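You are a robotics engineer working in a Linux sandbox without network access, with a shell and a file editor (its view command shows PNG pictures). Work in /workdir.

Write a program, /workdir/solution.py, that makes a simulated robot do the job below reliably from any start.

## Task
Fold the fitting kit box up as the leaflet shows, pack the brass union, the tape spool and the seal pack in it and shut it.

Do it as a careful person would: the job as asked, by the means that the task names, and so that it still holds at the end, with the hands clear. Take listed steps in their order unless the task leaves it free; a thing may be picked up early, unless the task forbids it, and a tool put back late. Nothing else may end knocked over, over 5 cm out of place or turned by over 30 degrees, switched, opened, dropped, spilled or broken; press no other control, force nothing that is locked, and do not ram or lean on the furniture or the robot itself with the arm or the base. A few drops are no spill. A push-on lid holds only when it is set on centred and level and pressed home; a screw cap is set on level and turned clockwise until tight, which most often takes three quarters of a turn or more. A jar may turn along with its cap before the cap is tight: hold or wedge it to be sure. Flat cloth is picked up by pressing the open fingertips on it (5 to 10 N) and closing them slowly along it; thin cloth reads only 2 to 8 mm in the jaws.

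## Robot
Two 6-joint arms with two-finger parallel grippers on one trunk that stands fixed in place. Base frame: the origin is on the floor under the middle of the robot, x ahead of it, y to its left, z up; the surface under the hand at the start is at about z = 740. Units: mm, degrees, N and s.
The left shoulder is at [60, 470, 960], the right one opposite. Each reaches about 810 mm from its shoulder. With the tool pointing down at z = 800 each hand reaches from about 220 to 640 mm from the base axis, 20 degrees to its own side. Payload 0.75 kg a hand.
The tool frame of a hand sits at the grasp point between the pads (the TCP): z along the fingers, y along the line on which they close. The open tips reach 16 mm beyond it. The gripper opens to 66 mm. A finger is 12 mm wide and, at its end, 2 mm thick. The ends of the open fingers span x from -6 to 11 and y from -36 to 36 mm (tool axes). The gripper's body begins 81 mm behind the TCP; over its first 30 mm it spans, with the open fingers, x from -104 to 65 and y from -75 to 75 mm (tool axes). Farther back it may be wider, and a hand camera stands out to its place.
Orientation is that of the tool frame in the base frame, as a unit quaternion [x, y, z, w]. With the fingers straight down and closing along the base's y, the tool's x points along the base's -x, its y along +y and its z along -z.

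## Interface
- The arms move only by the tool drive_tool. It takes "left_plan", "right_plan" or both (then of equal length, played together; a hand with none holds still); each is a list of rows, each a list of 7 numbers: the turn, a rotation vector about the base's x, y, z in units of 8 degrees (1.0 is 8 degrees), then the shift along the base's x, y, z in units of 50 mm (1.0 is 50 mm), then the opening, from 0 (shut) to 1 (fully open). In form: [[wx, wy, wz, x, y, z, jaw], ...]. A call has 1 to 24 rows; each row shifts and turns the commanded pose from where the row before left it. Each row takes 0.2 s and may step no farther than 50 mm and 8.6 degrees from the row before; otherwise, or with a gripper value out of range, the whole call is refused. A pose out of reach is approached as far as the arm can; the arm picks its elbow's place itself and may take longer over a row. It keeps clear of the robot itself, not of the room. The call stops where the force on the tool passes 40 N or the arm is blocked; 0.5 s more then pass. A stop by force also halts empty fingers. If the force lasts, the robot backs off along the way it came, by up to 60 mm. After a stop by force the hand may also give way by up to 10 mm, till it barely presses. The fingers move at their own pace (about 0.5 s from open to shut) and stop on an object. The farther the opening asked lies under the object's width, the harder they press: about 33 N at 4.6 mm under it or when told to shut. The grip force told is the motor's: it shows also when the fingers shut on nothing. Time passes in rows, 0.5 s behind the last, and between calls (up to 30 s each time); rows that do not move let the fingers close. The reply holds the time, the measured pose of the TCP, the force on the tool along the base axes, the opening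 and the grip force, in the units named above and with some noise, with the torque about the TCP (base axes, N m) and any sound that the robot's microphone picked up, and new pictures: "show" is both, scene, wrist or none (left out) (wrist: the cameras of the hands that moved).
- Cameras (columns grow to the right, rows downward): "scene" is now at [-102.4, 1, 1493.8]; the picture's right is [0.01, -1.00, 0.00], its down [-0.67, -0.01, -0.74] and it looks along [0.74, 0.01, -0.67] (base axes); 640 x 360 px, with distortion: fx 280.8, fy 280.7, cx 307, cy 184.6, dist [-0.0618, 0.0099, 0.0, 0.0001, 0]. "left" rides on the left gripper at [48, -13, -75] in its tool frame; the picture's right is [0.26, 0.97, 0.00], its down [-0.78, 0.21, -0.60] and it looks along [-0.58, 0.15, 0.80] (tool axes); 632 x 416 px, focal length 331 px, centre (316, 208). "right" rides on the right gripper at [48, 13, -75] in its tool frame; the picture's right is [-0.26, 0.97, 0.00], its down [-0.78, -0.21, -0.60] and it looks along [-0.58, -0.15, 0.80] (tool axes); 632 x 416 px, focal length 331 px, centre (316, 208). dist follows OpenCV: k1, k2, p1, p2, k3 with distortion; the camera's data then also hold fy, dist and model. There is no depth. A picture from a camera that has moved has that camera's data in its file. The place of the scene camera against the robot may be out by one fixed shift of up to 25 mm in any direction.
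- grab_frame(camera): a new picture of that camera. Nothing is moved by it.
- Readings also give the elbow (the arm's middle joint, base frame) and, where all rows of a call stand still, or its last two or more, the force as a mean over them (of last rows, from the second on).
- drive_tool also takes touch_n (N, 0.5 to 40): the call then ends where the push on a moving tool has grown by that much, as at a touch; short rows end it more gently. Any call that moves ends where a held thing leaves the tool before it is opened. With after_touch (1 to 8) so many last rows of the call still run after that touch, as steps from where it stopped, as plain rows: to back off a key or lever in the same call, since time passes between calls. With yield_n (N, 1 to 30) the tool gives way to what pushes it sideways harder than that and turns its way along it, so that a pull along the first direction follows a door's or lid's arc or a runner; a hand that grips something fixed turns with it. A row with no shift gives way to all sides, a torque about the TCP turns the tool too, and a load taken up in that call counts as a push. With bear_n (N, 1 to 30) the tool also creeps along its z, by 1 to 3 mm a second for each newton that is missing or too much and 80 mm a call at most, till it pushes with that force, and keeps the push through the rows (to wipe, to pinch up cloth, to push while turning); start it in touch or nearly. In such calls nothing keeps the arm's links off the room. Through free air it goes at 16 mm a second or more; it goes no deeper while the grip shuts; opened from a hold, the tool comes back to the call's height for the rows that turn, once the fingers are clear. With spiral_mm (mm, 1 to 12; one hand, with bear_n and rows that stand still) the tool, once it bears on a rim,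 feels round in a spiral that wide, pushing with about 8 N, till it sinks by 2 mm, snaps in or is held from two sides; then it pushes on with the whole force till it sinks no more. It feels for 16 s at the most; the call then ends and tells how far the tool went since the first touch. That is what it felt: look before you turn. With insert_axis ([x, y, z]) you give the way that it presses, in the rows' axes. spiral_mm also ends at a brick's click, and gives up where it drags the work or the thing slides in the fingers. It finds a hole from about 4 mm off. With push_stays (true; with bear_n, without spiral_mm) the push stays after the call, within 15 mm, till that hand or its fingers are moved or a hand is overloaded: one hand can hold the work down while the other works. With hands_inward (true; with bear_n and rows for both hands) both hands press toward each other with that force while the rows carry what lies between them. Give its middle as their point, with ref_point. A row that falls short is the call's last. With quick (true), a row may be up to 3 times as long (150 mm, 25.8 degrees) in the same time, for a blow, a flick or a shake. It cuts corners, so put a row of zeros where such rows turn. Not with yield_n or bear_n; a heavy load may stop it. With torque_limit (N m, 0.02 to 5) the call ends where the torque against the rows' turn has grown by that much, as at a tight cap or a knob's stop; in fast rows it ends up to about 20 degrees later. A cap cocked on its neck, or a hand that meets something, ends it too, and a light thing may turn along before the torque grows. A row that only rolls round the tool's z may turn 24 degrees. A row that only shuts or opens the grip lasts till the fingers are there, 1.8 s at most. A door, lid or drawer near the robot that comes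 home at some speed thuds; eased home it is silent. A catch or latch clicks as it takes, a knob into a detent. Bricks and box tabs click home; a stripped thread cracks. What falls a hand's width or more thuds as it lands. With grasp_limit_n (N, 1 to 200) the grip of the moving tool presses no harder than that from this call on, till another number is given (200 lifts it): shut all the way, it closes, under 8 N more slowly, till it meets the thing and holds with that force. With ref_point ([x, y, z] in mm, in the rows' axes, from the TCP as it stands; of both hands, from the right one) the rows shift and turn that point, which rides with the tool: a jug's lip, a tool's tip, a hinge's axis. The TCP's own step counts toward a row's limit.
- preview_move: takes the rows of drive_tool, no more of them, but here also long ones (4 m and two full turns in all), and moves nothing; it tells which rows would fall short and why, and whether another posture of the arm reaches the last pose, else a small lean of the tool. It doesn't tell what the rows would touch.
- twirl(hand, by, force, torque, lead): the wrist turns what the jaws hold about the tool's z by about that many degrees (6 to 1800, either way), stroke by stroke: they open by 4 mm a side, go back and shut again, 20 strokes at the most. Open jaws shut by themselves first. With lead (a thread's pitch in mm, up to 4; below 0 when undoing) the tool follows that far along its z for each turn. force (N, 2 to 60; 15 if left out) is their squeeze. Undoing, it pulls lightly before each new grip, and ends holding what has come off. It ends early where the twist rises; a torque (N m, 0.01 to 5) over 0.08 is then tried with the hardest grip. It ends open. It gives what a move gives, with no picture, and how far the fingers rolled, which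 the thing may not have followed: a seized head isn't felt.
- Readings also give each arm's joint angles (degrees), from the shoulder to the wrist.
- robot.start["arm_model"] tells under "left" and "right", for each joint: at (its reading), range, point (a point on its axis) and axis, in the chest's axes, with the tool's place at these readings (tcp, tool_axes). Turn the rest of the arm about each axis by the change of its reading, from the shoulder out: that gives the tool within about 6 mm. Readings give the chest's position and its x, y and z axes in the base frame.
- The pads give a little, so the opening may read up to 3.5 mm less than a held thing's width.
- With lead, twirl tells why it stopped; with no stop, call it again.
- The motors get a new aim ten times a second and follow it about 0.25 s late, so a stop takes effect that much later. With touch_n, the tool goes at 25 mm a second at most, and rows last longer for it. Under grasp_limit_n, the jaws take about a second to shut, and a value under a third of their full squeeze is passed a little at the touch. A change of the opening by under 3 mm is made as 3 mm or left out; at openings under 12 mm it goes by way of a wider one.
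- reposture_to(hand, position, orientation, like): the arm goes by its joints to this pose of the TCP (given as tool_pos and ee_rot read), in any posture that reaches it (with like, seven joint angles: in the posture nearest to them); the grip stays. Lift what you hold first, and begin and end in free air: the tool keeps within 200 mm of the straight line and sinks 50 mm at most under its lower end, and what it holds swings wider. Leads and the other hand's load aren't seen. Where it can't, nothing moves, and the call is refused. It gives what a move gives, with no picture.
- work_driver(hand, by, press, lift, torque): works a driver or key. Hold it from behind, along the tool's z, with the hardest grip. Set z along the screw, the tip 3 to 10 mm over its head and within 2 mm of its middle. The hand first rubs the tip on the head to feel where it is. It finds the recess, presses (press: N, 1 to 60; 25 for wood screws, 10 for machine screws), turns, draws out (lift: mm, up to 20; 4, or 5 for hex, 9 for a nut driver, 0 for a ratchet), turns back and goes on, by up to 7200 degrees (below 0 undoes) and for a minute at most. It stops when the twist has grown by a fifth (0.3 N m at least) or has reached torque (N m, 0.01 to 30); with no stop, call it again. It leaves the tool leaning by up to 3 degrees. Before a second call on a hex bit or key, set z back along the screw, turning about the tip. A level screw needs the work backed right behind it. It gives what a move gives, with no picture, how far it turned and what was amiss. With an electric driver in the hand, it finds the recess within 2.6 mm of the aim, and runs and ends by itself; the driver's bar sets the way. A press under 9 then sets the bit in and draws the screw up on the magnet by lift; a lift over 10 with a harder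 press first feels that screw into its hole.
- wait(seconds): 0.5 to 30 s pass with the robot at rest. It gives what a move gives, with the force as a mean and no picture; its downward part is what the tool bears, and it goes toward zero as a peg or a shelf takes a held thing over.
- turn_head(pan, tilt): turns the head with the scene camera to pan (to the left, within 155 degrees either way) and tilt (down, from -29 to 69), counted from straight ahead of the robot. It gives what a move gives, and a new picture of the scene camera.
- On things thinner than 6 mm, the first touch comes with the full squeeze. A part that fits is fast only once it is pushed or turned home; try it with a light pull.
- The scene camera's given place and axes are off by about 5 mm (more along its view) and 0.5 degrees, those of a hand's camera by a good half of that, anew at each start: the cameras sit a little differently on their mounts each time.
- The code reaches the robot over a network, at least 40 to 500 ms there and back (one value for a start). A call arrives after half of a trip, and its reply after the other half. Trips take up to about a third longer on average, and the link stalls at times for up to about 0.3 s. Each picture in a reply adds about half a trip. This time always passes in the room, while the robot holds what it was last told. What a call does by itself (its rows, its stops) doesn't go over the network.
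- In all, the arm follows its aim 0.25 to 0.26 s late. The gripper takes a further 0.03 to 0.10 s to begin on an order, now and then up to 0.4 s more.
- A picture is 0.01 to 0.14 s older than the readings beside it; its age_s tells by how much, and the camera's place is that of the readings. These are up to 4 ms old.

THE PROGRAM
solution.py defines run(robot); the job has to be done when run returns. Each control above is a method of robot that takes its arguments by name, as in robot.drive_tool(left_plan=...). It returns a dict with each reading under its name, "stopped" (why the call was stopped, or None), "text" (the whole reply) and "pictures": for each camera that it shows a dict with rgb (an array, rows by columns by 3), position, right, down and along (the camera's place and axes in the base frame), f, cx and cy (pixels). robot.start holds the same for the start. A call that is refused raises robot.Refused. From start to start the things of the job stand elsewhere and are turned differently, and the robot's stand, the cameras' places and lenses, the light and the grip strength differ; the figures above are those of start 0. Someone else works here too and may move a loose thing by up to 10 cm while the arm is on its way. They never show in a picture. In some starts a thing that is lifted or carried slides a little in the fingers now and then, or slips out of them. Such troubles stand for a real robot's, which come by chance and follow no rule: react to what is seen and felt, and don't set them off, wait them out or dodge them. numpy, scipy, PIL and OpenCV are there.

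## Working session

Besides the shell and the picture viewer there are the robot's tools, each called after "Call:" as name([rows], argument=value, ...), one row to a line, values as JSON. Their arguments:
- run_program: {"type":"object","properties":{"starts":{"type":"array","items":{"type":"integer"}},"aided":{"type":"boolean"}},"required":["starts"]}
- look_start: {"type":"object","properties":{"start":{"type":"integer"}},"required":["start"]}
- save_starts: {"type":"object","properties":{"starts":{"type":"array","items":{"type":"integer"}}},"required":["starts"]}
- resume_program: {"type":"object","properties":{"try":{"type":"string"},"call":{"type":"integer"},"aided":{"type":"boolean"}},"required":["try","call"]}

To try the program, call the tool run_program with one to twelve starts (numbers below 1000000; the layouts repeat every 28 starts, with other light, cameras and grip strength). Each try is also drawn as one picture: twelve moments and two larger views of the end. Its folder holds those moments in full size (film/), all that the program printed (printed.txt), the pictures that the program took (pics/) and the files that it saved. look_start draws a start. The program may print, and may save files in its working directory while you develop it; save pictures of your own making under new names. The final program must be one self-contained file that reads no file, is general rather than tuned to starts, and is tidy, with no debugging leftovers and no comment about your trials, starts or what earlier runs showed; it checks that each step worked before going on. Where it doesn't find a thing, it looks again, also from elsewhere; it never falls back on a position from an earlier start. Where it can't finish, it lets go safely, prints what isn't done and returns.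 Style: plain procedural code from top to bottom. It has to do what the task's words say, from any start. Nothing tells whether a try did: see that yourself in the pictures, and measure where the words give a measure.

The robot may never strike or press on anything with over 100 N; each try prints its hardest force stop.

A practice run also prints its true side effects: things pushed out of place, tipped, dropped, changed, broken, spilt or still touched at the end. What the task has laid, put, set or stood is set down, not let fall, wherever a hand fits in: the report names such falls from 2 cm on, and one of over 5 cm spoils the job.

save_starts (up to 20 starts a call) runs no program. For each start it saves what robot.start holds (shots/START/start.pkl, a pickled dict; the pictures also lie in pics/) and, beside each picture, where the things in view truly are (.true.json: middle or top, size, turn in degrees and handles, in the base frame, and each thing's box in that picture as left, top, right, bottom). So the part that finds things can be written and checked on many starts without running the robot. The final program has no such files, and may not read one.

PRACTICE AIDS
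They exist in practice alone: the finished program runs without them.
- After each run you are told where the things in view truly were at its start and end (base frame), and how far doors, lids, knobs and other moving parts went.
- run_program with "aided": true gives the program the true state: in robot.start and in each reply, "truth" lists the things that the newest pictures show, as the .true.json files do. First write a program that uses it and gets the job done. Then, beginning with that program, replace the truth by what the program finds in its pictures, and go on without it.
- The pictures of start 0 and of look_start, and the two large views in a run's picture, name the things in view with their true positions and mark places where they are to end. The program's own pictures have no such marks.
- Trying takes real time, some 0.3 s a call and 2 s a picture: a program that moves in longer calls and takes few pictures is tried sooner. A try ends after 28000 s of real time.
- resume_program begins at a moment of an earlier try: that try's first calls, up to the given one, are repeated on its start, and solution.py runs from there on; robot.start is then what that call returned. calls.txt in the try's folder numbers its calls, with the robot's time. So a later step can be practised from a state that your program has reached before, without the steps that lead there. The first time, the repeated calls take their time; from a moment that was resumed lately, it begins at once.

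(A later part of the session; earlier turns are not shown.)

```bash
cd /workdir; mkdir -p dev; cat > solution.py <<'EOF'
import numpy as np, pickle
from scipy.spatial.transform import Rotation as Rot
DOWN = np.array([[-1,0,0],[0,1,0],[0,0,-1.]]).T
def pose(r,h): return np.array(r[h+'_tool_pos']), Rot.from_quat(r[h+'_ee_rot']).as_matrix()
def run(robot):
    r=robot.start
    cmd={h:pose(r,h) for h in ('left','right')}
    def go(h,p,R,jaw=1,show='wrist'):
        p0,R0=cmd[h]; p=np.array(p,float)
        w=Rot.from_matrix(R@R0.T).as_rotvec(degrees=True); d=p-p0
        n=int(max(np.ceil(np.linalg.norm(d)/40),np.ceil(np.linalg.norm(w)/8),1))
        rows=[[*(w/n/8),*(d/n/50),jaw]]*n
        r=robot.drive_tool(**{h+'_plan':rows},show=show)
        cmd[h]=(p,R)
        print(h,p,r[h+'_tool_pos'],np.round(Rot.from_matrix(pose(r,h)[1]@R.T).as_rotvec(degrees=True),1),r[h+'_wrist_force'],r['stopped'],r['time_s'])
        return r
    def Rr(yaw,pitch): return Rot.from_euler('z',yaw,degrees=True).as_matrix()@Rot.from_euler('y',-pitch,degrees=True).as_matrix()@DOWN
    r=go('left',[300,420,1000],Rr(0,0))
    print(r['text'])
    print({k:v for k,v in r.items() if k not in('pictures','text')})
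    for p in ([480,0,930],[540,70,930],[540,-70,930],[520,70,860],[520,-70,860]):
        r=go('right',p,Rr(9,35))
    r=go('right',[400,-300,1000],Rr(0,0))
    r=robot.turn_head(pan=0,tilt=50)
    print(r['text'])
    print(robot.preview_move(right_plan=[[0,0,0,8,0,0,1]])['text'])
    r=go('right',[360,-100,950],Rr(0,-25))
    r=go('right',[360,80,950],Rr(0,-25))
    r=go('right',[360,80,850],Rr(0,-25),0)
    print([m for m in dir(robot) if not m.startswith('_')])
EOF
```

```text
(no output)
```

Call:
run_program(starts=[13], aided=true)

```text
start 13: the program ran to its end; ended at 21 s after 12 calls; force stops 0; side effects: none; picture: runs/003_start13/film.png
truly, at the start (base frame, mm): fitting kit box middle [434.0, 18.0, 741.0], turned -168.0 degrees; brass union middle [547.0, 306.0, 752.0], turned -64.0 degrees; fitting kit box inside top [435.0, 16.0, 743.0], turned -168.0 degrees; tape spool middle [466.0, 386.0, 749.0], turned 74.0 degrees; seal pack middle [347.0, -353.0, 751.0], turned 55.0 degrees; fitting kit box right back ear middle [351.0, -109.0, 741.0], turned to 0.0 degrees (shut 90.0, open 0.0); fitting kit box right front ear middle [308.0, 101.0, 741.0], turned to -0.0 degrees (shut 90.0, open 0.0); fitting kit box right lid wing middle [383.0, -210.0, 741.0], turned to 0.0 degrees (shut 90.0, open 0.0); fitting kit box inner wall middle [401.0, 179.0, 741.0], turned to -0.0 degrees (shut 90.0, open 0.0); fitting kit box wall top middle [407.0, 151.0, 741.0], turned to -0.0 degrees (shut 90.0, open 0.0); fitting kit box right side middle [329.0, -4.0, 741.0], turned to -0.0 degrees (shut 90.0, open 0.0); fitting kit box front wall middle [412.0, 123.0, 741.0], turned to -0.0 degrees (shut 90.0, open 0.0); fitting kit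 box back wall middle [456.0, -87.0, 741.0], turned to -0.0 degrees (shut 90.0, open 0.0); fitting kit box lid middle [477.0, -187.0, 741.0], turned to 0.0 degrees (shut 90.0, open 0.0); fitting kit box left front ear middle [517.0, 145.0, 741.0], turned to -0.0 degrees (shut 90.0, open 0.0); fitting kit box lid flap middle [497.0, -283.0, 741.0], turned to 0.0 degrees (shut 90.0, open 0.0)
truly, at the end (base frame, mm): fitting kit box middle [434.0, 18.0, 741.0], turned -168.0 degrees; brass union middle [547.0, 306.0, 752.0], turned -64.0 degrees; tape spool middle [466.0, 386.0, 749.0], turned 74.0 degrees; seal pack middle [347.0, -353.0, 751.0], turned 55.0 degrees; fitting kit box right side middle [329.0, -4.0, 741.0], turned to -0.0 degrees (shut 90.0, open 0.0); fitting kit box right back ear middle [351.0, -109.0, 741.0], turned to 0.0 degrees (shut 90.0, open 0.0); fitting kit box right front ear middle [308.0, 101.0, 741.0], turned to -0.0 degrees (shut 90.0, open 0.0); fitting kit box back wall middle [456.0, -87.0, 741.0], turned to -0.0 degrees (shut 90.0, open 0.0); fitting kit box front wall middle [412.0, 123.0, 741.0], turned to -0.0 degrees (shut 90.0, open 0.0); fitting kit box wall top middle [407.0, 151.0, 741.0], turned to -0.0 degrees (shut 90.0, open 0.0); fitting kit box inner wall middle [401.0, 179.0, 741.0], turned to -0.0 degrees (shut 90.0, open 0.0); fitting kit box right lid wing middle [383.0, -210.0, 741.0], turned to 0.0 degrees (shut 90.0, open 0.0); fitting kit box left side middle [539.0, 39.0, 741.0], turned to -0.0 degrees (shut 90.0, open 0.0); fitting kit box lid middle [477.0, -187.0, 741.0], turned to 0.0 degrees (shut 90.0, open 0.0); fitting kit box left back ear middle [561.0, -65.0, 741.0], turned to 0.0 degrees (shut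 90.0, open 0.0); fitting kit box left front ear middle [517.0, 145.0, 741.0], turned to -0.0 degrees (shut 90.0, open 0.0)
truly, parts that move: fitting kit box right back ear turns from 90 (shut) to 0 (open) degrees: 0 at the start, 0 to 0 on the way, 0 at the end; fitting kit box right front ear turns from 90 (shut) to 0 (open) degrees: -0 at the start, -0 to -0 on the way, -0 at the end; fitting kit box right lid wing turns from 90 (shut) to 0 (open) degrees: 0 at the start, 0 to 0 on the way, 0 at the end; fitting kit box inner wall turns from 90 (shut) to 0 (open) degrees: -0 at the start, -0 to -0 on the way, -0 at the end; fitting kit box wall top turns from 90 (shut) to 0 (open) degrees: -0 at the start, -0 to -0 on the way, -0 at the end; fitting kit box right side turns from 90 (shut) to 0 (open) degrees: -0 at the start, -0 to -0 on the way, -0 at the end; fitting kit box front wall turns from 90 (shut) to 0 (open) degrees: -0 at the start, -0 to -0 on the way, -0 at the end; fitting kit box back wall turns from 90 (shut) to 0 (open) degrees: -0 at the start, -0 to -0 on the way, -0 at the end
 [[499.0, -296.0, 741.0]], 'moves': 'turns', 'axis': [-0.98, -0.2, 0.0], 'pivot': [492.0, -262.0, 741.0], 'now': 0.0, 'shut_open': [90.0, 0.0]}, {'name': 'fitting kit box wall top', 'centre': [407.0, 151.0, 741.0], 'moves': 'turns', 'axis': [0.98, 0.2, 0.0], 'pivot': [407.0, 148.0, 741.0], 'now': -0.0, 'shut_open': [90.0, 0.0]}, {'name': 'fitting kit box left back ear', 'centre': [561.0, -65.0, 741.0], 'handles': [[555.0, -89.0, 741.0]], 'moves': 'turns', 'axis': [-0.98, -0.2, 0.0], 'pivot': [556.0, -37.0, 741.0], 'now': 0.0, 'shut_open': [90.0, 0.0]}, {'name': 'fitting kit box left lid wing', 'centre': [572.0, -171.0, 741.0], 'handles': [[590.0, -179.0, 741.0]], 'moves':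 'turns', 'axis': [0.2, -0.98, 0.0], 'pivot': [552.0, -172.0, 741.0], 'now': 0.0, 'shut_open': [90.0, 0.0]}]}
right [480.   0. 930.] [479.4, -6.5, 923.4] [-0.6  0.9  0.3] [-6.5, -12.1, -0.7] None 4.2
right [540.  70. 930.] [508.8, 36.4, 927.8] [0.2 0.1 0.6] [-3.1, -3.3, 1.4] None 5.6
right [540. -70. 930.] [509.2, -103.4, 916.5] [-0.4  1.1  0.1] [7.6, 9.2, -0.9] None 7.6
right [520.  70. 860.] [486.7, 30.9, 853.6] [-0.6  0.4  0.8] [-9.4, -14.0, 0.5] None 9.3
right [520. -70. 860.] [486.4, -107.4, 849.1] [-0.8  1.   0.6] [7.8, 8.7, -3.8] None 11.0
right [ 400. -300. 1000.] [371.5, -334.0, 999.4] [0.3 0.5 0. ] [3.6, 1.4, -1.4] None 13.5
time_s: 15.0
left_tool_pos: [298.3, 420.1, 1001.6]
left_ee_rot: [-0.001, 1.0, -0.005, -0.002]
left_wrist_force: [4.3, -2.2, 1.7]
left_wrist_torque: [0.07, 0.06, 0.1]
left_grip_width: 66.0
left_grip_force: 0.0
left_joint angles: [11.2, -20.6, 0.0, 122.2, 0.7, 78.5, 11.1]
left_elbow: [11.0, 479.8, 1261.9]
right_tool_pos: [370.6, -334.3, 999.9]
right_ee_rot: [-0.001, 1.0, 0.004, -0.005]
right_wrist_force: [4.1, 3.3, -1.1]
right_wrist_torque: [0.0, -0.09, -0.06]
right_grip_width: 66.0
right_grip_force: 0.0
right_joint angles: [23.2, -2.4, 0.0, 104.4, 0.7, 78.4, 22.9]
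right_elbow: [103.0, -452.1, 1262.0]
chest position: [0.0, 0.1, 960.1]
chest axes: [[1.0, 0.0, 0.0], [0.0, 1.0, 0.0], [0.0, 0.0, 1.0]]
head pan, tilt: [-0.1, 50.0]
right hand would fall short: row 1 (row 1: the arm is stretched; short by 171.0 mm and 0.0 degrees; no clear posture reaches the last pose from here)
right [ 360. -100.  950.] [328.0, -141.0, 949.8] [ 0.1 -0.2 -0.5] [-7.5, -6.8, -2.5] None 17.4
right [360.  80. 950.] [331.0, -8.6, 951.8] [ 0.2 -0.5 -0.5] [-3.4, -4.5, 0.1] None 19.2
right [360.  80. 850.] [328.9, -11.4, 851.0] [ 0.1 -0.  -0.8] [4.3, 4.8, 2.1] None 20.7
['Refused', 'start']
```

```bash
cd /workdir; ls -R runs/003_start13 | head -60; cat runs/003_start13/calls.txt; head -c 2500 runs/003_start13/printed.txt
```

```text
runs/003_start13:
calls.txt
film
film.png
pics
printed.txt
solution.py

runs/003_start13/film:
00_0s.png
01_0s.png
02_6s.png
03_6s.png
04_11s.png
05_11s.png
06_15s.png
07_15s.png
08_21s.png
09_21s.png
10_21s.png
11_21s.png

runs/003_start13/pics:
000_left.json
000_left.png
000_right.json
000_right.png
000_scene.json
000_scene.png
001_left.json
001_left.png
002_right.json
002_right.png
003_right.json
003_right.png
005_right.json
005_right.png
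006_right.json
006_right.png
007_right.json
007_right.png
009_right.json
009_right.png
010_scene.json
010_scene.png
012_right.json
012_right.png
013_right.json
013_right.png
014_right.json
014_right.png
1 2.1 s drive_tool
2 4.2 s drive_tool
3 5.6 s drive_tool
4 7.6 s drive_tool
5 9.3 s drive_tool
6 11.0 s drive_tool
7 13.5 s drive_tool
8 15.0 s turn_head
9 15.4 s preview_move
10 17.4 s drive_tool
11 19.2 s drive_tool
12 20.7 s drive_tool
left [ 300.  420. 1000.] [299.8, 420.2, 1002.9] [-0.3  0.1  0.2] [6.0, -2.4, 2.1] None 2.1
time_s: 2.1
left_tool_pos: [299.8, 420.2, 1002.9]
left_ee_rot: [-0.002, 1.0, -0.003, -0.001]
left_wrist_force: [6.0, -2.4, 2.1]
left_wrist_torque: [0.05, 0.06, 0.09]
left_grip_width: 66.0
left_grip_force: 0.0
left_joint angles: [11.4, -20.4, 0.0, 121.8, 0.4, 78.7, 11.5]
left_elbow: [12.3, 480.0, 1262.0]
right_tool_pos: [330.6, -124.0, 1048.9]
right_ee_rot: [-0.003, 1.0, -0.009, -0.007]
right_wrist_force: [2.7, 3.8, 2.5]
right_wrist_torque: [-0.04, 0.11, 0.02]
right_grip_width: 66.0
right_grip_force: 0.1
right_joint angles: [52.0, 17.0, 0.0, 69.4, 0.0, 95.0, 51.6]
right_elbow: [149.2, -356.0, 1229.9]
left joints allow a turn about the tool's z of: [180.0, -160.0]
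chest position: [0.0, 0.1, 960.1]
chest axes: [[1.0, 0.0, 0.0], [0.0, 1.0, 0.0], [0.0, 0.0, 1.0]]
head pan, tilt: [1.6, 54.3]
{'stopped': None, 'time_s': 2.1, 'left_tool_pos': [299.8, 420.2, 1002.9], 'left_ee_rot': [-0.002, 1.0, -0.003, -0.001], 'left_wrist_force': [6.0, -2.4, 2.1], 'left_wrist_torque': [0.05, 0.06, 0.09], 'left_grip_width': 66.0, 'left_grip_force': 0.0, 'left_joint angles': [11.4, -20.4, 0.0, 121.8, 0.4, 78.7, 11.5], 'left_elbow': [12.3, 480.0, 1262.0], 'right_tool_pos': [330.6, -124.0, 1048.9], 'right_ee_rot': [-0.003, 1.0, -0.009, -0.007], 'right_wrist_force': [2.7, 3.8, 2.5], 'right_wrist_torque': [-0.04, 0.11, 0.02], 'right_grip_width': 66.0, 'right_grip_force': 0.1, 'right_joint angles': [52.0, 17.0, 0.0, 69.4, 0.0, 95.0, 51.6], 'right_elbow': [149.2, -356.0, 1229.9], "left joints allow a turn about the tool's z of": [180.0, -160.0], 'chest position': [0.0, 0.1, 960.1], 'chest axes': [[1.0, 0.0, 0.0], [0.0, 1.0, 0.0], [0.0, 0.0, 1.0]], 'head pan, tilt': [1.6, 54.3], 'truth': [{'name': 'fitting kit box', 'centre': [434.0, 18.0, 741.0], 'size': [163.0, 163.0, 3.0], 'yaw': -168.0, 'tilt': 0, 'foot_top_z': [740.0, 743.0]}, {'name': 'brass union', 'centre': [547.0, 306.0, 752.0], 'size': [38.0, 38.0, 25.0], 'yaw': -64.0, 'tilt': 0, 'foot_top_z': [740.0, 765.0]}, {'name': 'fitting kit box inside', 'top': [435.0, 16.0, 743.0], 'size': [136.0, 126.0], 'yaw': -168.0}, {'name': 'tape spool', 'centre': [466.0, 386.0, 749.0], 'size': [52.0, 52.0, 18.0], 'yaw': 74.0, 'tilt': 0, 'foot_top_z': [740.0, 758.0]}, {'name': 'seal pack', 'centre': [347.0, -353.0, 751.0], 'size': [62.0, 42.0, 22.0], 'yaw': 55.0, 'tilt': 0, 'foot_top_z': [740.0, 762.0]}, {'name': 'fitting kit box right back ear', 'centre': [3
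```

```bash
cd /workdir; python3 -c "
import cv2,numpy as np
ims=[cv2.imread(f'runs/003_start13/pics/{n}_right.png')[::-1,::-1] for n in ['002','003','005','006','007','012']]
cv2.imwrite('tmp/a.png',np.vstack([np.hstack(ims[:3]),np.hstack(ims[3:])]))
"
```

```text
(no output)
```

View /workdir/tmp/a.png

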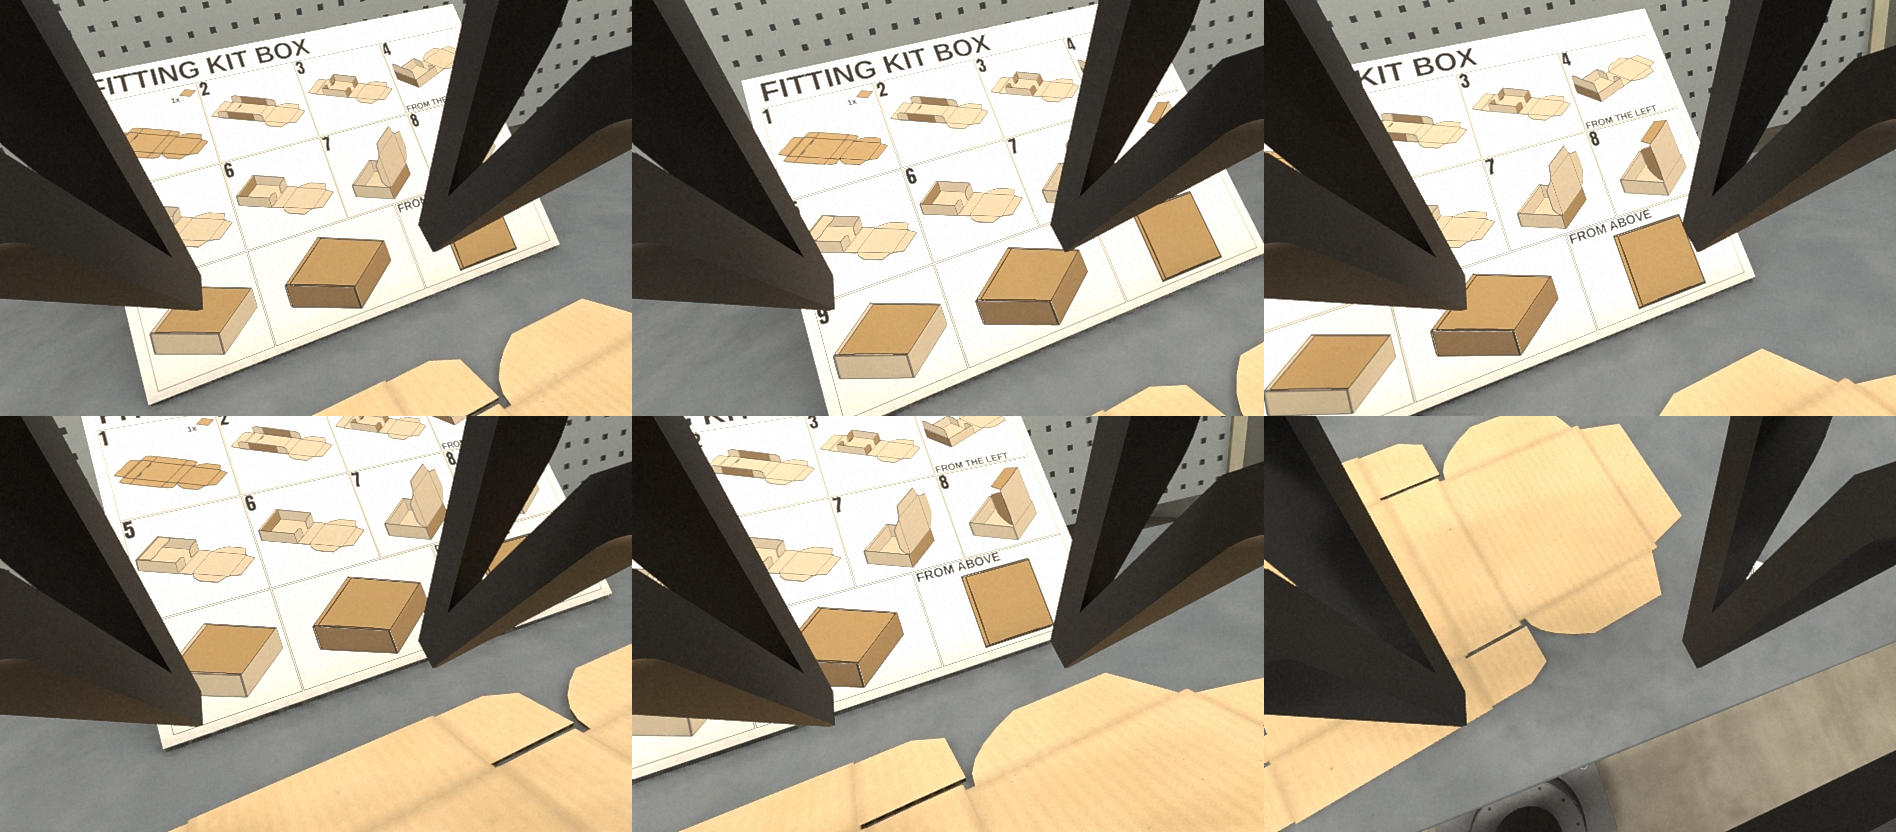

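```bash
cd /workdir; python3 -c "
import cv2,numpy as np
ims={n:cv2.imread(f'runs/003_start13/pics/{n}_right.png')[::-1,::-1] for n in ['002','003','005','006','007','012']}
def c(n,x,y,r=64): return cv2.resize(cv2.getRectSubPix(ims[n].copy(),(2*r,int(1.5*r)),(x,y)),(600,450),interpolation=cv2.INTER_CUBIC)
L=[c('003',200,145),c('003',305,112),c('005',258,104),c('005',350,78),c('006',195,142),c('006',310,113),c('007',268,112),c('007',368,88),c('003',258,340)]
cv2.imwrite('tmp/a.png',np.vstack([np.hstack(L[i:i+3]) for i in (0,3,6)]))
"
```

```text
(no output)
```

View /workdir/tmp/a.png

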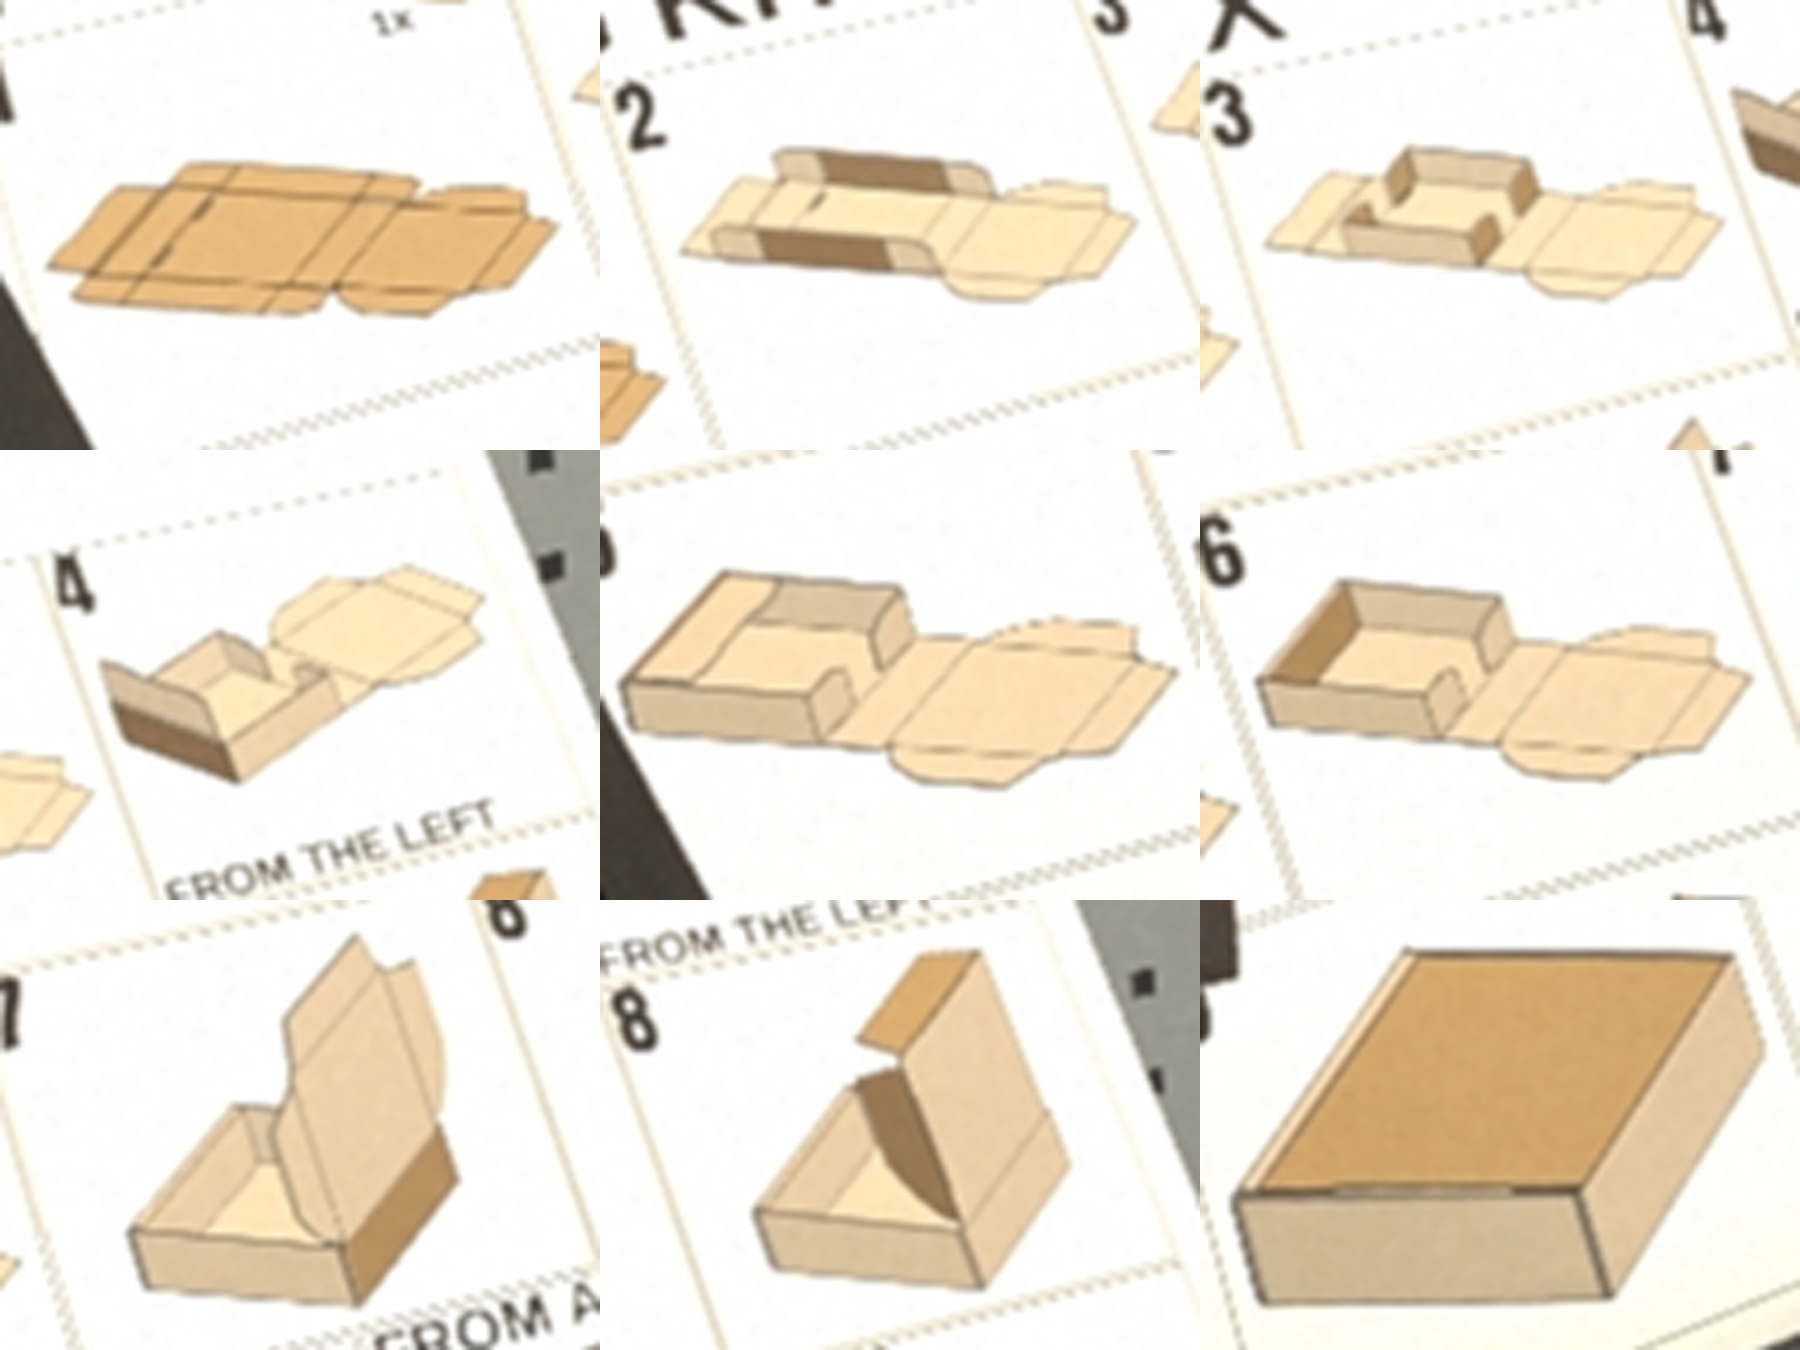

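```bash
cd /workdir; cat > dev/geo.py <<'EOF'
import json,glob,numpy as np
acc={}
for f in sorted(glob.glob('shots/*/pics/*.true.json')):
    t={x['name']:x for x in json.load(open(f))['things']}
    b=t['fitting kit box']
    # refine yaw from far parts
    c=np.array(b['centre'][:2]); y=np.radians(b['yaw'])
    if 'fitting kit box lid' in t and 'fitting kit box front wall' in t:
        d=np.array(t['fitting kit box lid']['centre'][:2])-np.array(t['fitting kit box front wall']['centre'][:2])
        y=np.arctan2(d[1],d[0])-np.pi/2
    R=np.array([[np.cos(y),-np.sin(y)],[np.sin(y),np.cos(y)]])
    for n,x in t.items():
        if n.startswith('fitting kit box '):
            for k in ('centre','pivot','handles','top'):
                if k in x:
                    v=np.array(x[k]).reshape(-1,3)[0]
                    acc.setdefault((n[16:],k),[]).append(R.T@(v[:2]-c))
for k,v in sorted(acc.items()): print(k,np.round(np.mean(v,0),1),np.round(np.std(v,0),1))
import pickle
for i in (0,1,2):
    s=pickle.load(open(f'shots/{i}/start.pkl','rb'))
    print(s['chest position'],s['chest axes'],s['head pan, tilt'])
    for h in ('left','right'):
        m=s['arm_model'][h]; P=np.array(m['point']); 
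        print(h,m['at'],np.round([np.linalg.norm(P[3]-P[1]),np.linalg.norm(P[5]-P[3]),np.linalg.norm(P[6]-P[5]),np.linalg.norm(np.array(m['tcp'])-P[5])],1))
        p=s['pictures'][h]
        from scipy.spatial.transform import Rotation as Rot
        R=Rot.from_quat(s[h+'_ee_rot']).as_matrix()
        print('  cam',np.round(R.T@(p['position']-s[h+'_tool_pos']),1),np.round(R.T@p['right'],3),np.round(R.T@p['along'],3),p['f'],p['cx'],p['cy'],p['rgb'].shape,p.get('dist'))
EOF
python3 dev/geo.py; python3 -c "
import pickle
for i in range(28):
    s=pickle.load(open(f'/workdir/shots/{i}/start.pkl','rb')); p=s['pictures']['scene']; print(i,s['head pan, tilt'],p['position'],p['f'],p['cx'],p['cy'],p['dist'][:2],[ (s['pictures'][h]['f'],s['pictures'][h]['cx']) for h in ('left','right')],s['chest position'])
"
```

```text
('back wall', 'centre') [ -0.2 107.3] [0.5 0.4]
('back wall', 'pivot') [-0.1 81.7] [0.4 0.4]
('front wall', 'centre') [-1.000e-01 -1.073e+02] [0.3 0.3]
('front wall', 'pivot') [ -0.1 -81.6] [0.4 0.3]
('inner wall', 'centre') [-1.000e-01 -1.646e+02] [0.5 0.4]
('inner wall', 'handles') [   0.  -181.7] [0.5 0.4]
('inner wall', 'pivot') [-1.000e-01 -1.394e+02] [0.4 0.4]
('inside', 'top') [-0.1  1.7] [0.4 0.5]
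('left back ear', 'centre') [-107.2  106.6] [0.6 0.5]
('left back ear', 'handles') [-97.1 128.6] [0.6 0.6]
('left back ear', 'pivot') [-108.   78.] [0.6 0.4]
('left front ear', 'centre') [-107.3 -107.5] [0.3 0.3]
('left front ear', 'handles') [ -96.8 -130. ] [0.5 0.4]
('left front ear', 'pivot') [-107.7  -78.1] [0.4 0.4]
('left lid wing', 'centre') [-96.8 212.6] [0.8 0.6]
('left lid wing', 'handles') [-112.2  224.5] [0.7 0.5]
('left lid wing', 'pivot') [-77.1 209.3] [0.8 0.5]
('left side', 'centre') [-1.073e+02 -1.000e-01] [0.2 0.4]
('left side', 'pivot') [-81.6   0.1] [0.4 0.4]
('lid', 'centre') [-1.000e-01  2.093e+02] [0.6 0.3]
('lid', 'pivot') [-1.000e-01  1.326e+02] [0.5 0.4]
('lid flap', 'centre') [-1.000e-01  3.069e+02] [0.9 0.4]
('lid flap', 'handles') [  0.  320.6] [1.1 0.4]
('lid flap', 'pivot') [ -0.  285.6] [0.8 0.4]
('right back ear', 'centre') [107.  106.9] [0.5 0.4]
('right back ear', 'handles') [102.6 128.8] [0.5 0.4]
('right back ear', 'pivot') [107.6  78.2] [0.5 0.4]
('right front ear', 'centre') [ 106.9 -107.5] [0.4 0.4]
('right front ear', 'handles') [ 102.7 -130.2] [0.5 0.5]
('right front ear', 'pivot') [107.7 -78.1] [0.4 0.5]
('right lid wing', 'centre') [ 96.5 212.6] [0.6 0.4]
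('right lid wing', 'handles') [111.9 224.5] [0.7 0.4]
('right lid wing', 'pivot') [ 76.9 209.5] [0.7 0.4]
('right side', 'centre') [1.071e+02 1.000e-01] [0.3 0.5]
('right side', 'pivot') [81.4 -0. ] [0.4 0.4]
('wall top', 'centre') [  -0.  -136.1] [0.5 0.4]
('wall top', 'pivot') [  -0.  -132.6] [0.4 0.4]
[0.1, -0.0, 960.0] [[1.0, -0.0002, 0.0], [0.0002, 1.0, 0.0], [0.0, 0.0, 1.0]] [0.5, 42.3]
left [31.39, -3.66, 0.0, 107.56, 0.02, 77.25, 31.21] [305.9 300.  104.7 199.7]
  cam [ 48.9 -12.4 -74.3] [ 0.257  0.966 -0.   ] [-0.576  0.153  0.803] 331.4 316.0 208.0 (416, 632, 3) None
right [62.7, 30.53, 0.0, 48.22, 0.08, 102.58, 62.27] [305.9 300.  104.7 199.8]
  cam [ 48.1  13.4 -74.5] [-0.255  0.967  0.001] [-0.574 -0.152  0.804] 331.4 316.0 208.0 (416, 632, 3) None
[-0.0, -0.2, 960.1] [[1.0, 0.0, 0.0], [0.0, 1.0, 0.0], [0.0, 0.0, 1.0]] [3.0, 64.7]
left [10.95, -10.57, 0.0, 104.82, -0.07, 86.95, 10.88] [305.8 300.  104.7 199.7]
  cam [ 47.9 -12.1 -74.6] [0.255 0.967 0.002] [-0.576  0.15   0.803] 331.4 316.0 208.0 (416, 632, 3) None
right [65.82, 44.77, 0.0, 43.41, 0.1, 93.29, 65.22] [305.8 300.  104.7 199.7]
  cam [ 48.   13.1 -74.3] [-0.254  0.967  0.003] [-0.576 -0.154  0.803] 331.4 316.0 208.0 (416, 632, 3) None
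[-0.0, 0.2, 960.0] [[1.0, 0.0, 0.0], [0.0, 1.0, 0.0], [0.0, 0.0, 1.0]] [-7.8, 64.7]
left [23.39, -5.71, 0.0, 98.59, -0.09, 88.19, 23.21] [305.8 300.  104.7 199.7]
  cam [ 48.9 -13.2 -74.3] [ 0.255  0.967 -0.001] [-0.577  0.153  0.802] 331.4 316.0 208.0 (416, 632, 3) None
right [63.12, 31.43, 0.0, 52.85, 0.05, 97.02, 62.64] [305.9 300.  104.7 199.7]
  cam [ 48.7  12.4 -74.3] [-0.257  0.966  0.   ] [-0.576 -0.153  0.803] 331.4 316.0 208.0 (416, 632, 3) None
0 [0.5, 42.3] [-1.0240e+02  1.0000e+00  1.4938e+03] 280.8 307.0 184.6 [-0.0618  0.0099] [(331.4, 316.0), (331.4, 316.0)] [0.1, -0.0, 960.0]
1 [3.0, 64.7] [-133.8    3.9 1458.5] 263.7 307.0 184.6 [-0.0618  0.0099] [(331.4, 316.0), (331.4, 316.0)] [-0.0, -0.2, 960.1]
2 [-7.8, 64.7] [-134.4   -9.9 1458.5] 335.0 307.0 184.6 [-0.0618  0.0099] [(331.4, 316.0), (331.4, 316.0)] [-0.0, 0.2, 960.0]
3 [-7.5, 44.0] [-105.2  -13.3 1490.6] 315.4 307.0 184.6 [-0.0618  0.0099] [(331.4, 316.0), (331.4, 316.0)] [-0.0, 0.1, 960.0]
4 [15.0, 61.0] [-130.4   20.6 1463.5] 252.2 307.0 184.6 [-0.0618  0.0099] [(331.4, 316.0), (331.4, 316.0)] [-0.0, -0.0, 959.9]
5 [4.6, 45.6] [-106.5    8.1 1487.8] 303.0 307.0 184.6 [-0.0618  0.0099] [(331.4, 316.0), (331.4, 316.0)] [-0.1, -0.1, 960.1]
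6 [-5.1, 64.9] [-134.4   -6.4 1458.3] 270.0 307.0 184.6 [-0.0618  0.0099] [(331.4, 316.0), (331.4, 316.0)] [0.0, 0.0, 960.0]
7 [17.2, 63.5] [-135.    22.2 1460.1] 269.9 307.0 184.6 [-0.0618  0.0099] [(331.4, 316.0), (331.4, 316.0)] [-0.0, 0.1, 960.1]
8 [-4.7, 42.3] [-102.8   -8.6 1493.7] 312.9 307.0 184.6 [-0.0618  0.0099] [(331.4, 316.0), (331.4, 316.0)] [0.1, 0.0, 959.9]
9 [-13.0, 51.5] [-116.   -21.1 1477.8] 267.7 307.0 184.6 [-0.0618  0.0099] [(331.4, 316.0), (331.4, 316.0)] [0.0, 0.0, 959.8]
10 [-6.0, 38.5] [ -99.3  -11.3 1500.9] 252.4 307.0 184.6 [-0.0618  0.0099] [(331.4, 316.0), (331.4, 316.0)] [0.2, -0.0, 959.9]
11 [12.0, 54.8] [-120.2   18.5 1472.6] 318.3 307.0 184.6 [-0.0618  0.0099] [(331.4, 316.0), (331.4, 316.0)] [-0.1, -0.1, 959.9]
12 [-7.1, 57.4] [-122.7  -10.4 1468.6] 277.5 307.0 184.6 [-0.0618  0.0099] [(331.4, 316.0), (331.4, 316.0)] [-0.1, -0.2, 960.0]
13 [1.6, 54.3] [-117.5    2.6 1473.4] 318.9 307.0 184.6 [-0.0618  0.0099] [(331.4, 316.0), (331.4, 316.0)] [0.0, 0.1, 960.1]
14 [-9.4, 59.0] [-125.6  -13.5 1466.3] 334.8 307.0 184.6 [-0.0618  0.0099] [(331.4, 316.0), (331.4, 316.0)] [-0.0, 0.1, 960.1]
15 [-10.0, 56.6] [-122.2  -14.9 1469.7] 305.5 307.0 184.6 [-0.0618  0.0099] [(331.4, 316.0), (331.4, 316.0)] [0.1, 0.0, 959.9]
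16 [16.9, 43.1] [-107.8   30.1 1492.3] 253.2 307.0 184.6 [-0.0618  0.0099] [(331.4, 316.0), (331.4, 316.0)] [-0.2, 0.0, 959.8]
17 [5.1, 42.0] [-102.6    9.2 1494.3] 312.0 307.0 184.6 [-0.0618  0.0099] [(331.4, 316.0), (331.4, 316.0)] [0.1, -0.2, 959.9]
18 [3.4, 43.6] [-104.     6.1 1491.4] 306.5 307.0 184.6 [-0.0618  0.0099] [(331.4, 316.0), (331.4, 316.0)] [-0.1, -0.0, 959.9]
19 [4.0, 55.0] [-118.8    6.2 1472.2] 272.2 307.0 184.6 [-0.0618  0.0099] [(331.4, 316.0), (331.4, 316.0)] [0.1, 0.0, 960.0]
20 [-5.0, 46.7] [-107.9   -8.7 1486. ] 321.3 307.0 184.6 [-0.0618  0.0099] [(331.4, 316.0), (331.4, 316.0)] [-0.1, -0.1, 960.0]
21 [5.6, 41.2] [-101.9   10.4 1495.7] 290.7 307.0 184.6 [-0.0618  0.0099] [(331.4, 316.0), (331.4, 316.0)] [0.0, 0.0, 959.9]
22 [-19.9, 67.6] [-142.7  -23.2 1455. ] 283.4 307.0 184.6 [-0.0618  0.0099] [(331.4, 316.0), (331.4, 316.0)] [0.1, -0.1, 959.8]
23 [-15.7, 61.0] [-130.6  -21.4 1463.5] 253.3 307.0 184.6 [-0.0618  0.0099] [(331.4, 316.0), (331.4, 316.0)] [0.3, 0.2, 960.0]
24 [-4.0, 62.1] [-129.6   -5.4 1462. ] 276.7 307.0 184.6 [-0.0618  0.0099] [(331.4, 316.0), (331.4, 316.0)] [0.0, 0.0, 960.1]
25 [4.7, 43.5] [-104.2    8.4 1491.5] 257.5 307.0 184.6 [-0.0618  0.0099] [(331.4, 316.0), (331.4, 316.0)] [-0.0, -0.1, 960.2]
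26 [10.0, 56.2] [-121.6   15.  1470.4] 272.5 307.0 184.6 [-0.0618  0.0099] [(331.4, 316.0), (331.4, 316.0)] [-0.0, -0.1, 959.9]
27 [13.4, 60.9] [-129.6   18.5 1463.6] 257.4 307.0 184.6 [-0.0618  0.0099] [(331.4, 316.0), (331.4, 316.0)] [-0.1, 0.1, 960.2]
```

```bash
cd /workdir; cat > dev/kin.py <<'EOF'
import numpy as np
from scipy.spatial.transform import Rotation as Rot
DOWN = np.diag([-1.,1,-1])
def rx(a): return Rot.from_euler('x',a,degrees=True).as_matrix()
def ry(a): return Rot.from_euler('y',a,degrees=True).as_matrix()
def rz(a): return Rot.from_euler('z',a,degrees=True).as_matrix()
def fk(model,q):
    R=np.eye(3); t=np.zeros(3); pts=[]
    for a,p,ax,qq in zip(model['at'],model['point'],model['axis'],q):
        p=np.array(p); ax=np.array(ax)
        pts.append(R@p+t+[0,0,960])
        if np.linalg.norm(ax)<.5: continue
        Q=Rot.from_rotvec(ax/np.linalg.norm(ax)*(qq-a),degrees=True).as_matrix()
        t=t+R@(p-Q@p); R=R@Q
    return R@np.array(model['tcp'])+t+[0,0,960], R@np.array(model['tool_axes']).T, pts
EOF
cat > solution.py <<'EOF'
import numpy as np, pickle
from scipy.spatial.transform import Rotation as Rot
DOWN = np.diag([-1.,1,-1])
def rx(a): return Rot.from_euler('x',a,degrees=True).as_matrix()
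def ry(a): return Rot.from_euler('y',a,degrees=True).as_matrix()
def rz(a): return Rot.from_euler('z',a,degrees=True).as_matrix()
def pose(r,h): return np.array(r[h+'_tool_pos']), Rot.from_quat(r[h+'_ee_rot']).as_matrix()
def run(robot):
    r=robot.start
    log=[]
    cmd={h:pose(r,h) for h in ('left','right')}
    def go(h,p,R,jaw=1,show='wrist',extra=0,**k):
        p0,R0=cmd[h]; p=np.array(p,float)
        w=Rot.from_matrix(R@R0.T).as_rotvec(degrees=True); d=p-p0
        n=int(max(np.ceil(np.linalg.norm(d)/40),np.ceil(np.linalg.norm(w)/8),1))
        rows=[[*(w/n/8),*(d/n/50),jaw]]*n+[[0,0,0,0,0,0,jaw]]*extra
        r=robot.drive_tool(**{h+'_plan':rows},show=show,**k)
        cmd[h]=(p,R); log.append(r)
        print(h,p,np.round(r[h+'_tool_pos']-p,1),np.round(Rot.from_matrix(pose(r,h)[1]@R.T).as_rotvec(degrees=True),1),r[h+'_wrist_force'],r['stopped'],r['time_s'])
        return r
    def grab(c):
        r=robot.grab_frame(camera=c); log.append(r); return r
    go('right',[330,-330,1000],DOWN,show='none')
    for p,R in (([430,130,900],rz(-45)@ry(30)@DOWN),([430,60,900],rz(-45)@ry(30)@DOWN),([400,100,900],rz(-90)@ry(10)@DOWN),([400,100,850],rz(-90)@DOWN)):
        go('left',p,R,extra=2)
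    for i in range(8):
        go('left',[400+2*i+2,100,850],rz(-90)@DOWN,show='none')
    for i in range(8):
        go('left',[416,100,850-2*i-2],rz(-90)@DOWN,show='none')
    go('left',[350,330,1000],DOWN,show='none')
    for p,R in (([430,-130,900],rz(45)@ry(30)@DOWN),([430,-200,900],rz(45)@ry(30)@DOWN),([400,-100,900],rz(90)@ry(10)@DOWN),([400,-200,850],rz(90)@DOWN)):
        go('right',p,R,extra=2)
    go('right',[400,-130,950],DOWN,show='none')
    go('left',[400,110,900],rz(-90)@ry(-45)@DOWN,extra=2)
    go('right',[400,-130,950],DOWN,0,show='wrist',extra=3); grab('left')
    go('right',[400,-130,950],rz(90)@DOWN,0,show='none',extra=3); grab('left')
    go('right',[400,-130,950],rz(90)@DOWN,1,show='none',extra=3); grab('left'); grab('scene')
    go('right',[400,-130,950],rz(180)@DOWN,1,show='none',extra=3); grab('left'); grab('scene')
    pickle.dump(log,open('log.pkl','wb'))
EOF
```

```text
(no output)
```

Call:
run_program(starts=[13])

```text
start 13: the program ran to its end; ended at 59 s after 38 calls; force stops 0; side effects: none; picture: runs/004_start13/film.png
truly, at the start (base frame, mm): fitting kit box middle [434.0, 18.0, 741.0], turned -168.0 degrees; brass union middle [547.0, 306.0, 752.0], turned -64.0 degrees; fitting kit box inside top [435.0, 16.0, 743.0], turned -168.0 degrees; tape spool middle [466.0, 386.0, 749.0], turned 74.0 degrees; seal pack middle [347.0, -353.0, 751.0], turned 55.0 degrees; fitting kit box right back ear middle [351.0, -109.0, 741.0], turned to 0.0 degrees (shut 90.0, open 0.0); fitting kit box right front ear middle [308.0, 101.0, 741.0], turned to -0.0 degrees (shut 90.0, open 0.0); fitting kit box right lid wing middle [383.0, -210.0, 741.0], turned to 0.0 degrees (shut 90.0, open 0.0); fitting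 kit box inner wall middle [401.0, 179.0, 741.0], turned to -0.0 degrees (shut 90.0, open 0.0); fitting kit box wall top middle [407.0, 151.0, 741.0], turned to -0.0 degrees (shut 90.0, open 0.0); fitting kit box right side middle [329.0, -4.0, 741.0], turned to -0.0 degrees (shut 90.0, open 0.0); fitting kit box front wall middle [412.0, 123.0, 741.0], turned to -0.0 degrees (shut 90.0, open 0.0); fitting kit box back wall middle [456.0, -87.0, 741.0], turned to -0.0 degrees (shut 90.0, open 0.0); fitting kit box lid middle [477.0, -187.0, 741.0], turned to 0.0 degrees (shut 90.0, open 0.0); fitting kit box left front ear middle [517.0, 145.0, 741.0], turned to -0.0 degrees (shut 90.0, open 0.0); fitting kit box lid flap middle [497.0, -283.0, 741.0], turned to 0.0 degrees (shut 90.0, open 0.0)
truly, at the end (base frame, mm): fitting kit box middle [434.0, 18.0, 741.0], turned -168.0 degrees; brass union middle [547.0, 306.0, 752.0], turned -64.0 degrees; fitting kit box inside top [435.0, 16.0, 743.0], turned -168.0 degrees; tape spool middle [466.0, 386.0, 749.0], turned 74.0 degrees; seal pack middle [347.0, -353.0, 751.0], turned 55.0 degrees; fitting kit box inner wall middle [401.0, 179.0, 741.0], turned to -0.0 degrees (shut 90.0, open 0.0); fitting kit box wall top middle [407.0, 151.0, 741.0], turned to -0.0 degrees (shut 90.0, open 0.0); fitting kit box front wall middle [412.0, 123.0, 741.0], turned to -0.0 degrees (shut 90.0, open 0.0); fitting kit box right front ear middle [308.0, 101.0, 741.0], turned to -0.0 degrees (shut 90.0, open 0.0); fitting kit box left front ear middle [517.0, 145.0, 741.0], turned to -0.0 degrees (shut 90.0, open 0.0); fitting kit box right back ear middle [351.0, -109.0, 741.0], turned to 0.0 degrees (shut 90.0, open 0.0); fitting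 kit box right lid wing middle [383.0, -210.0, 741.0], turned to 0.0 degrees (shut 90.0, open 0.0); fitting kit box back wall middle [456.0, -87.0, 741.0], turned to -0.0 degrees (shut 90.0, open 0.0); fitting kit box lid middle [477.0, -187.0, 741.0], turned to 0.0 degrees (shut 90.0, open 0.0); fitting kit box right side middle [329.0, -4.0, 741.0], turned to -0.0 degrees (shut 90.0, open 0.0); fitting kit box left side middle [539.0, 39.0, 741.0], turned to -0.0 degrees (shut 90.0, open 0.0)
truly, parts that move: fitting kit box right back ear turns from 90 (shut) to 0 (open) degrees: 0 at the start, 0 to 0 on the way, 0 at the end; fitting kit box right front ear turns from 90 (shut) to 0 (open) degrees: -0 at the start, -0 to -0 on the way, -0 at the end; fitting kit box right lid wing turns from 90 (shut) to 0 (open) degrees: 0 at the start, 0 to 0 on the way, 0 at the end; fitting kit box inner wall turns from 90 (shut) to 0 (open) degrees: -0 at the start, -0 to -0 on the way, -0 at the end; fitting kit box wall top turns from 90 (shut) to 0 (open) degrees: -0 at the start, -0 to -0 on the way, -0 at the end; fitting kit box right side turns from 90 (shut) to 0 (open) degrees: -0 at the start, -0 to -0 on the way, -0 at the end; fitting kit box front wall turns from 90 (shut) to 0 (open) degrees: -0 at the start, -0 to -0 on the way, -0 at the end; fitting kit box back wall turns from 90 (shut) to 0 (open) degrees: -0 at the start, -0 to -0 on the way, -0 at the end
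] [-8.2 73.6 -2.7] [-0.7  2.3  2.7] [9.0, -8.7, -1.8] None 8.0
left [400. 100. 850.] [-10.5  74.   -2. ] [-0.6  2.4  1.9] [7.6, -8.0, -2.9] None 9.7
left [402. 100. 850.] [-13.1  74.7  -2. ] [-0.8  2.9  2. ] [-0.5, 0.8, -2.1] None 10.8
left [404. 100. 850.] [-14.2  74.5  -1.2] [-0.8  2.9  2. ] [-4.1, 2.4, -2.6] None 11.8
left [406. 100. 850.] [-13.7  74.5   1.4] [-0.9  2.7  1.9] [-5.5, 4.0, -1.4] None 12.8
left [408. 100. 850.] [-12.9  73.7   3.6] [-1.1  2.4  1.9] [-6.8, 5.7, -0.3] None 13.8
left [410. 100. 850.] [-13.2  73.8   4.9] [-1.2  2.5  1.9] [-7.2, 5.0, 0.7] None 14.7
left [412. 100. 850.] [-13.6  73.9   3.8] [-1.2  2.5  1.9] [-8.8, 5.9, 1.1] None 15.7
left [414. 100. 850.] [-13.6  73.5   4.3] [-1.2  2.5  1.9] [-7.9, 5.8, 0.4] None 16.7
left [416. 100. 850.] [-13.4  72.8   4.5] [-1.2  2.4  1.9] [-8.3, 6.2, 0.5] None 17.6
left [416. 100. 848.] [-12.7  72.5   5.8] [-1.4  2.4  1.9] [-4.7, 3.4, 2.2] None 18.6
left [416. 100. 846.] [-12.6  72.7   5.2] [-1.2  2.5  1.9] [-6.4, 3.8, 2.0] None 19.6
left [416. 100. 844.] [-11.5  72.    6.4] [-1.5  2.3  1.9] [-3.4, 2.9, 1.3] None 20.6
left [416. 100. 842.] [-11.3  71.8   6.3] [-1.3  2.3  1.9] [-3.3, 1.4, 2.1] None 21.6
left [416. 100. 840.] [-10.6  71.6   6.7] [-1.5  2.3  1.9] [-3.2, 2.1, 2.4] None 22.5
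left [416. 100. 838.] [-9.8 70.7  8.1] [-1.6  1.9  1.9] [-0.7, -0.7, 3.0] None 23.5
left [416. 100. 836.] [-9.3 70.6  8.7] [-1.7  1.9  1.9] [1.0, -1.4, 2.9] None 24.5
left [416. 100. 834.] [-9.2 70.6  7.7] [-1.6  1.9  1.9] [0.1, -1.8, 3.3] None 25.5
left [ 350.  330. 1000.] [-6.2 70.5  3.6] [-1.  -0.8  1.1] [4.9, -1.3, 0.4] None 28.6
right [ 430. -130.  900.] [-3.3 -8.9  1.9] [ 0.8 -0.2 -2.4] [-11.8, -10.6, -1.6] None 30.9
right [ 430. -200.  900.] [-6.3 -8.5 -7.9] [ 0.1  0.8 -2.4] [9.8, 8.1, -1.3] None 32.6
right [ 400. -100.  900.] [-4.4 -9.9 -6.4] [ 0.   2.5 -2. ] [9.7, 11.1, -1.6] None 35.3
right [ 400. -200.  850.] [-6.6 -7.9 -1.8] [ 0.6  2.6 -1.4] [8.1, 6.6, -3.2] None 37.3
right [ 400. -130.  950.] [ -4.8 -11.3   2.5] [ 0.6 -0.9 -1.3] [-7.2, -7.5, -2.2] None 40.6
left [400. 110. 900.] [-11.7  76.3   3.9] [-1.6  3.3  0.9] [-6.7, 3.2, 2.2] None 44.4
right [ 400. -130.  950.] [ -4.4 -10.4   3.1] [ 0.6 -1.  -1.3] [-4.9, -4.2, -1.0] None 46.5
right [ 400. -130.  950.] [-7.8 -8.1  2.5] [ 0.9  2.2 -1.4] [-6.4, -3.8, -0.4] None 50.8
right [ 400. -130.  950.] [-7.6 -8.1  2.5] [ 0.9  2.2 -1.4] [-4.6, -1.8, -0.4] None 53.2
right [ 400. -130.  950.] [ -4.2 -11.3   3.2] [-2.4  2.6 -1.9] [-3.9, -5.1, -0.4] None 57.8
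```

```bash
cd /workdir; ls runs; ls runs/*/ | tail -12
```

```text
003_start13
004_start13
pics
printed.txt
solution.py

runs/004_start13/:
calls.txt
film
film.png
log.pkl
pics
printed.txt
solution.py
```

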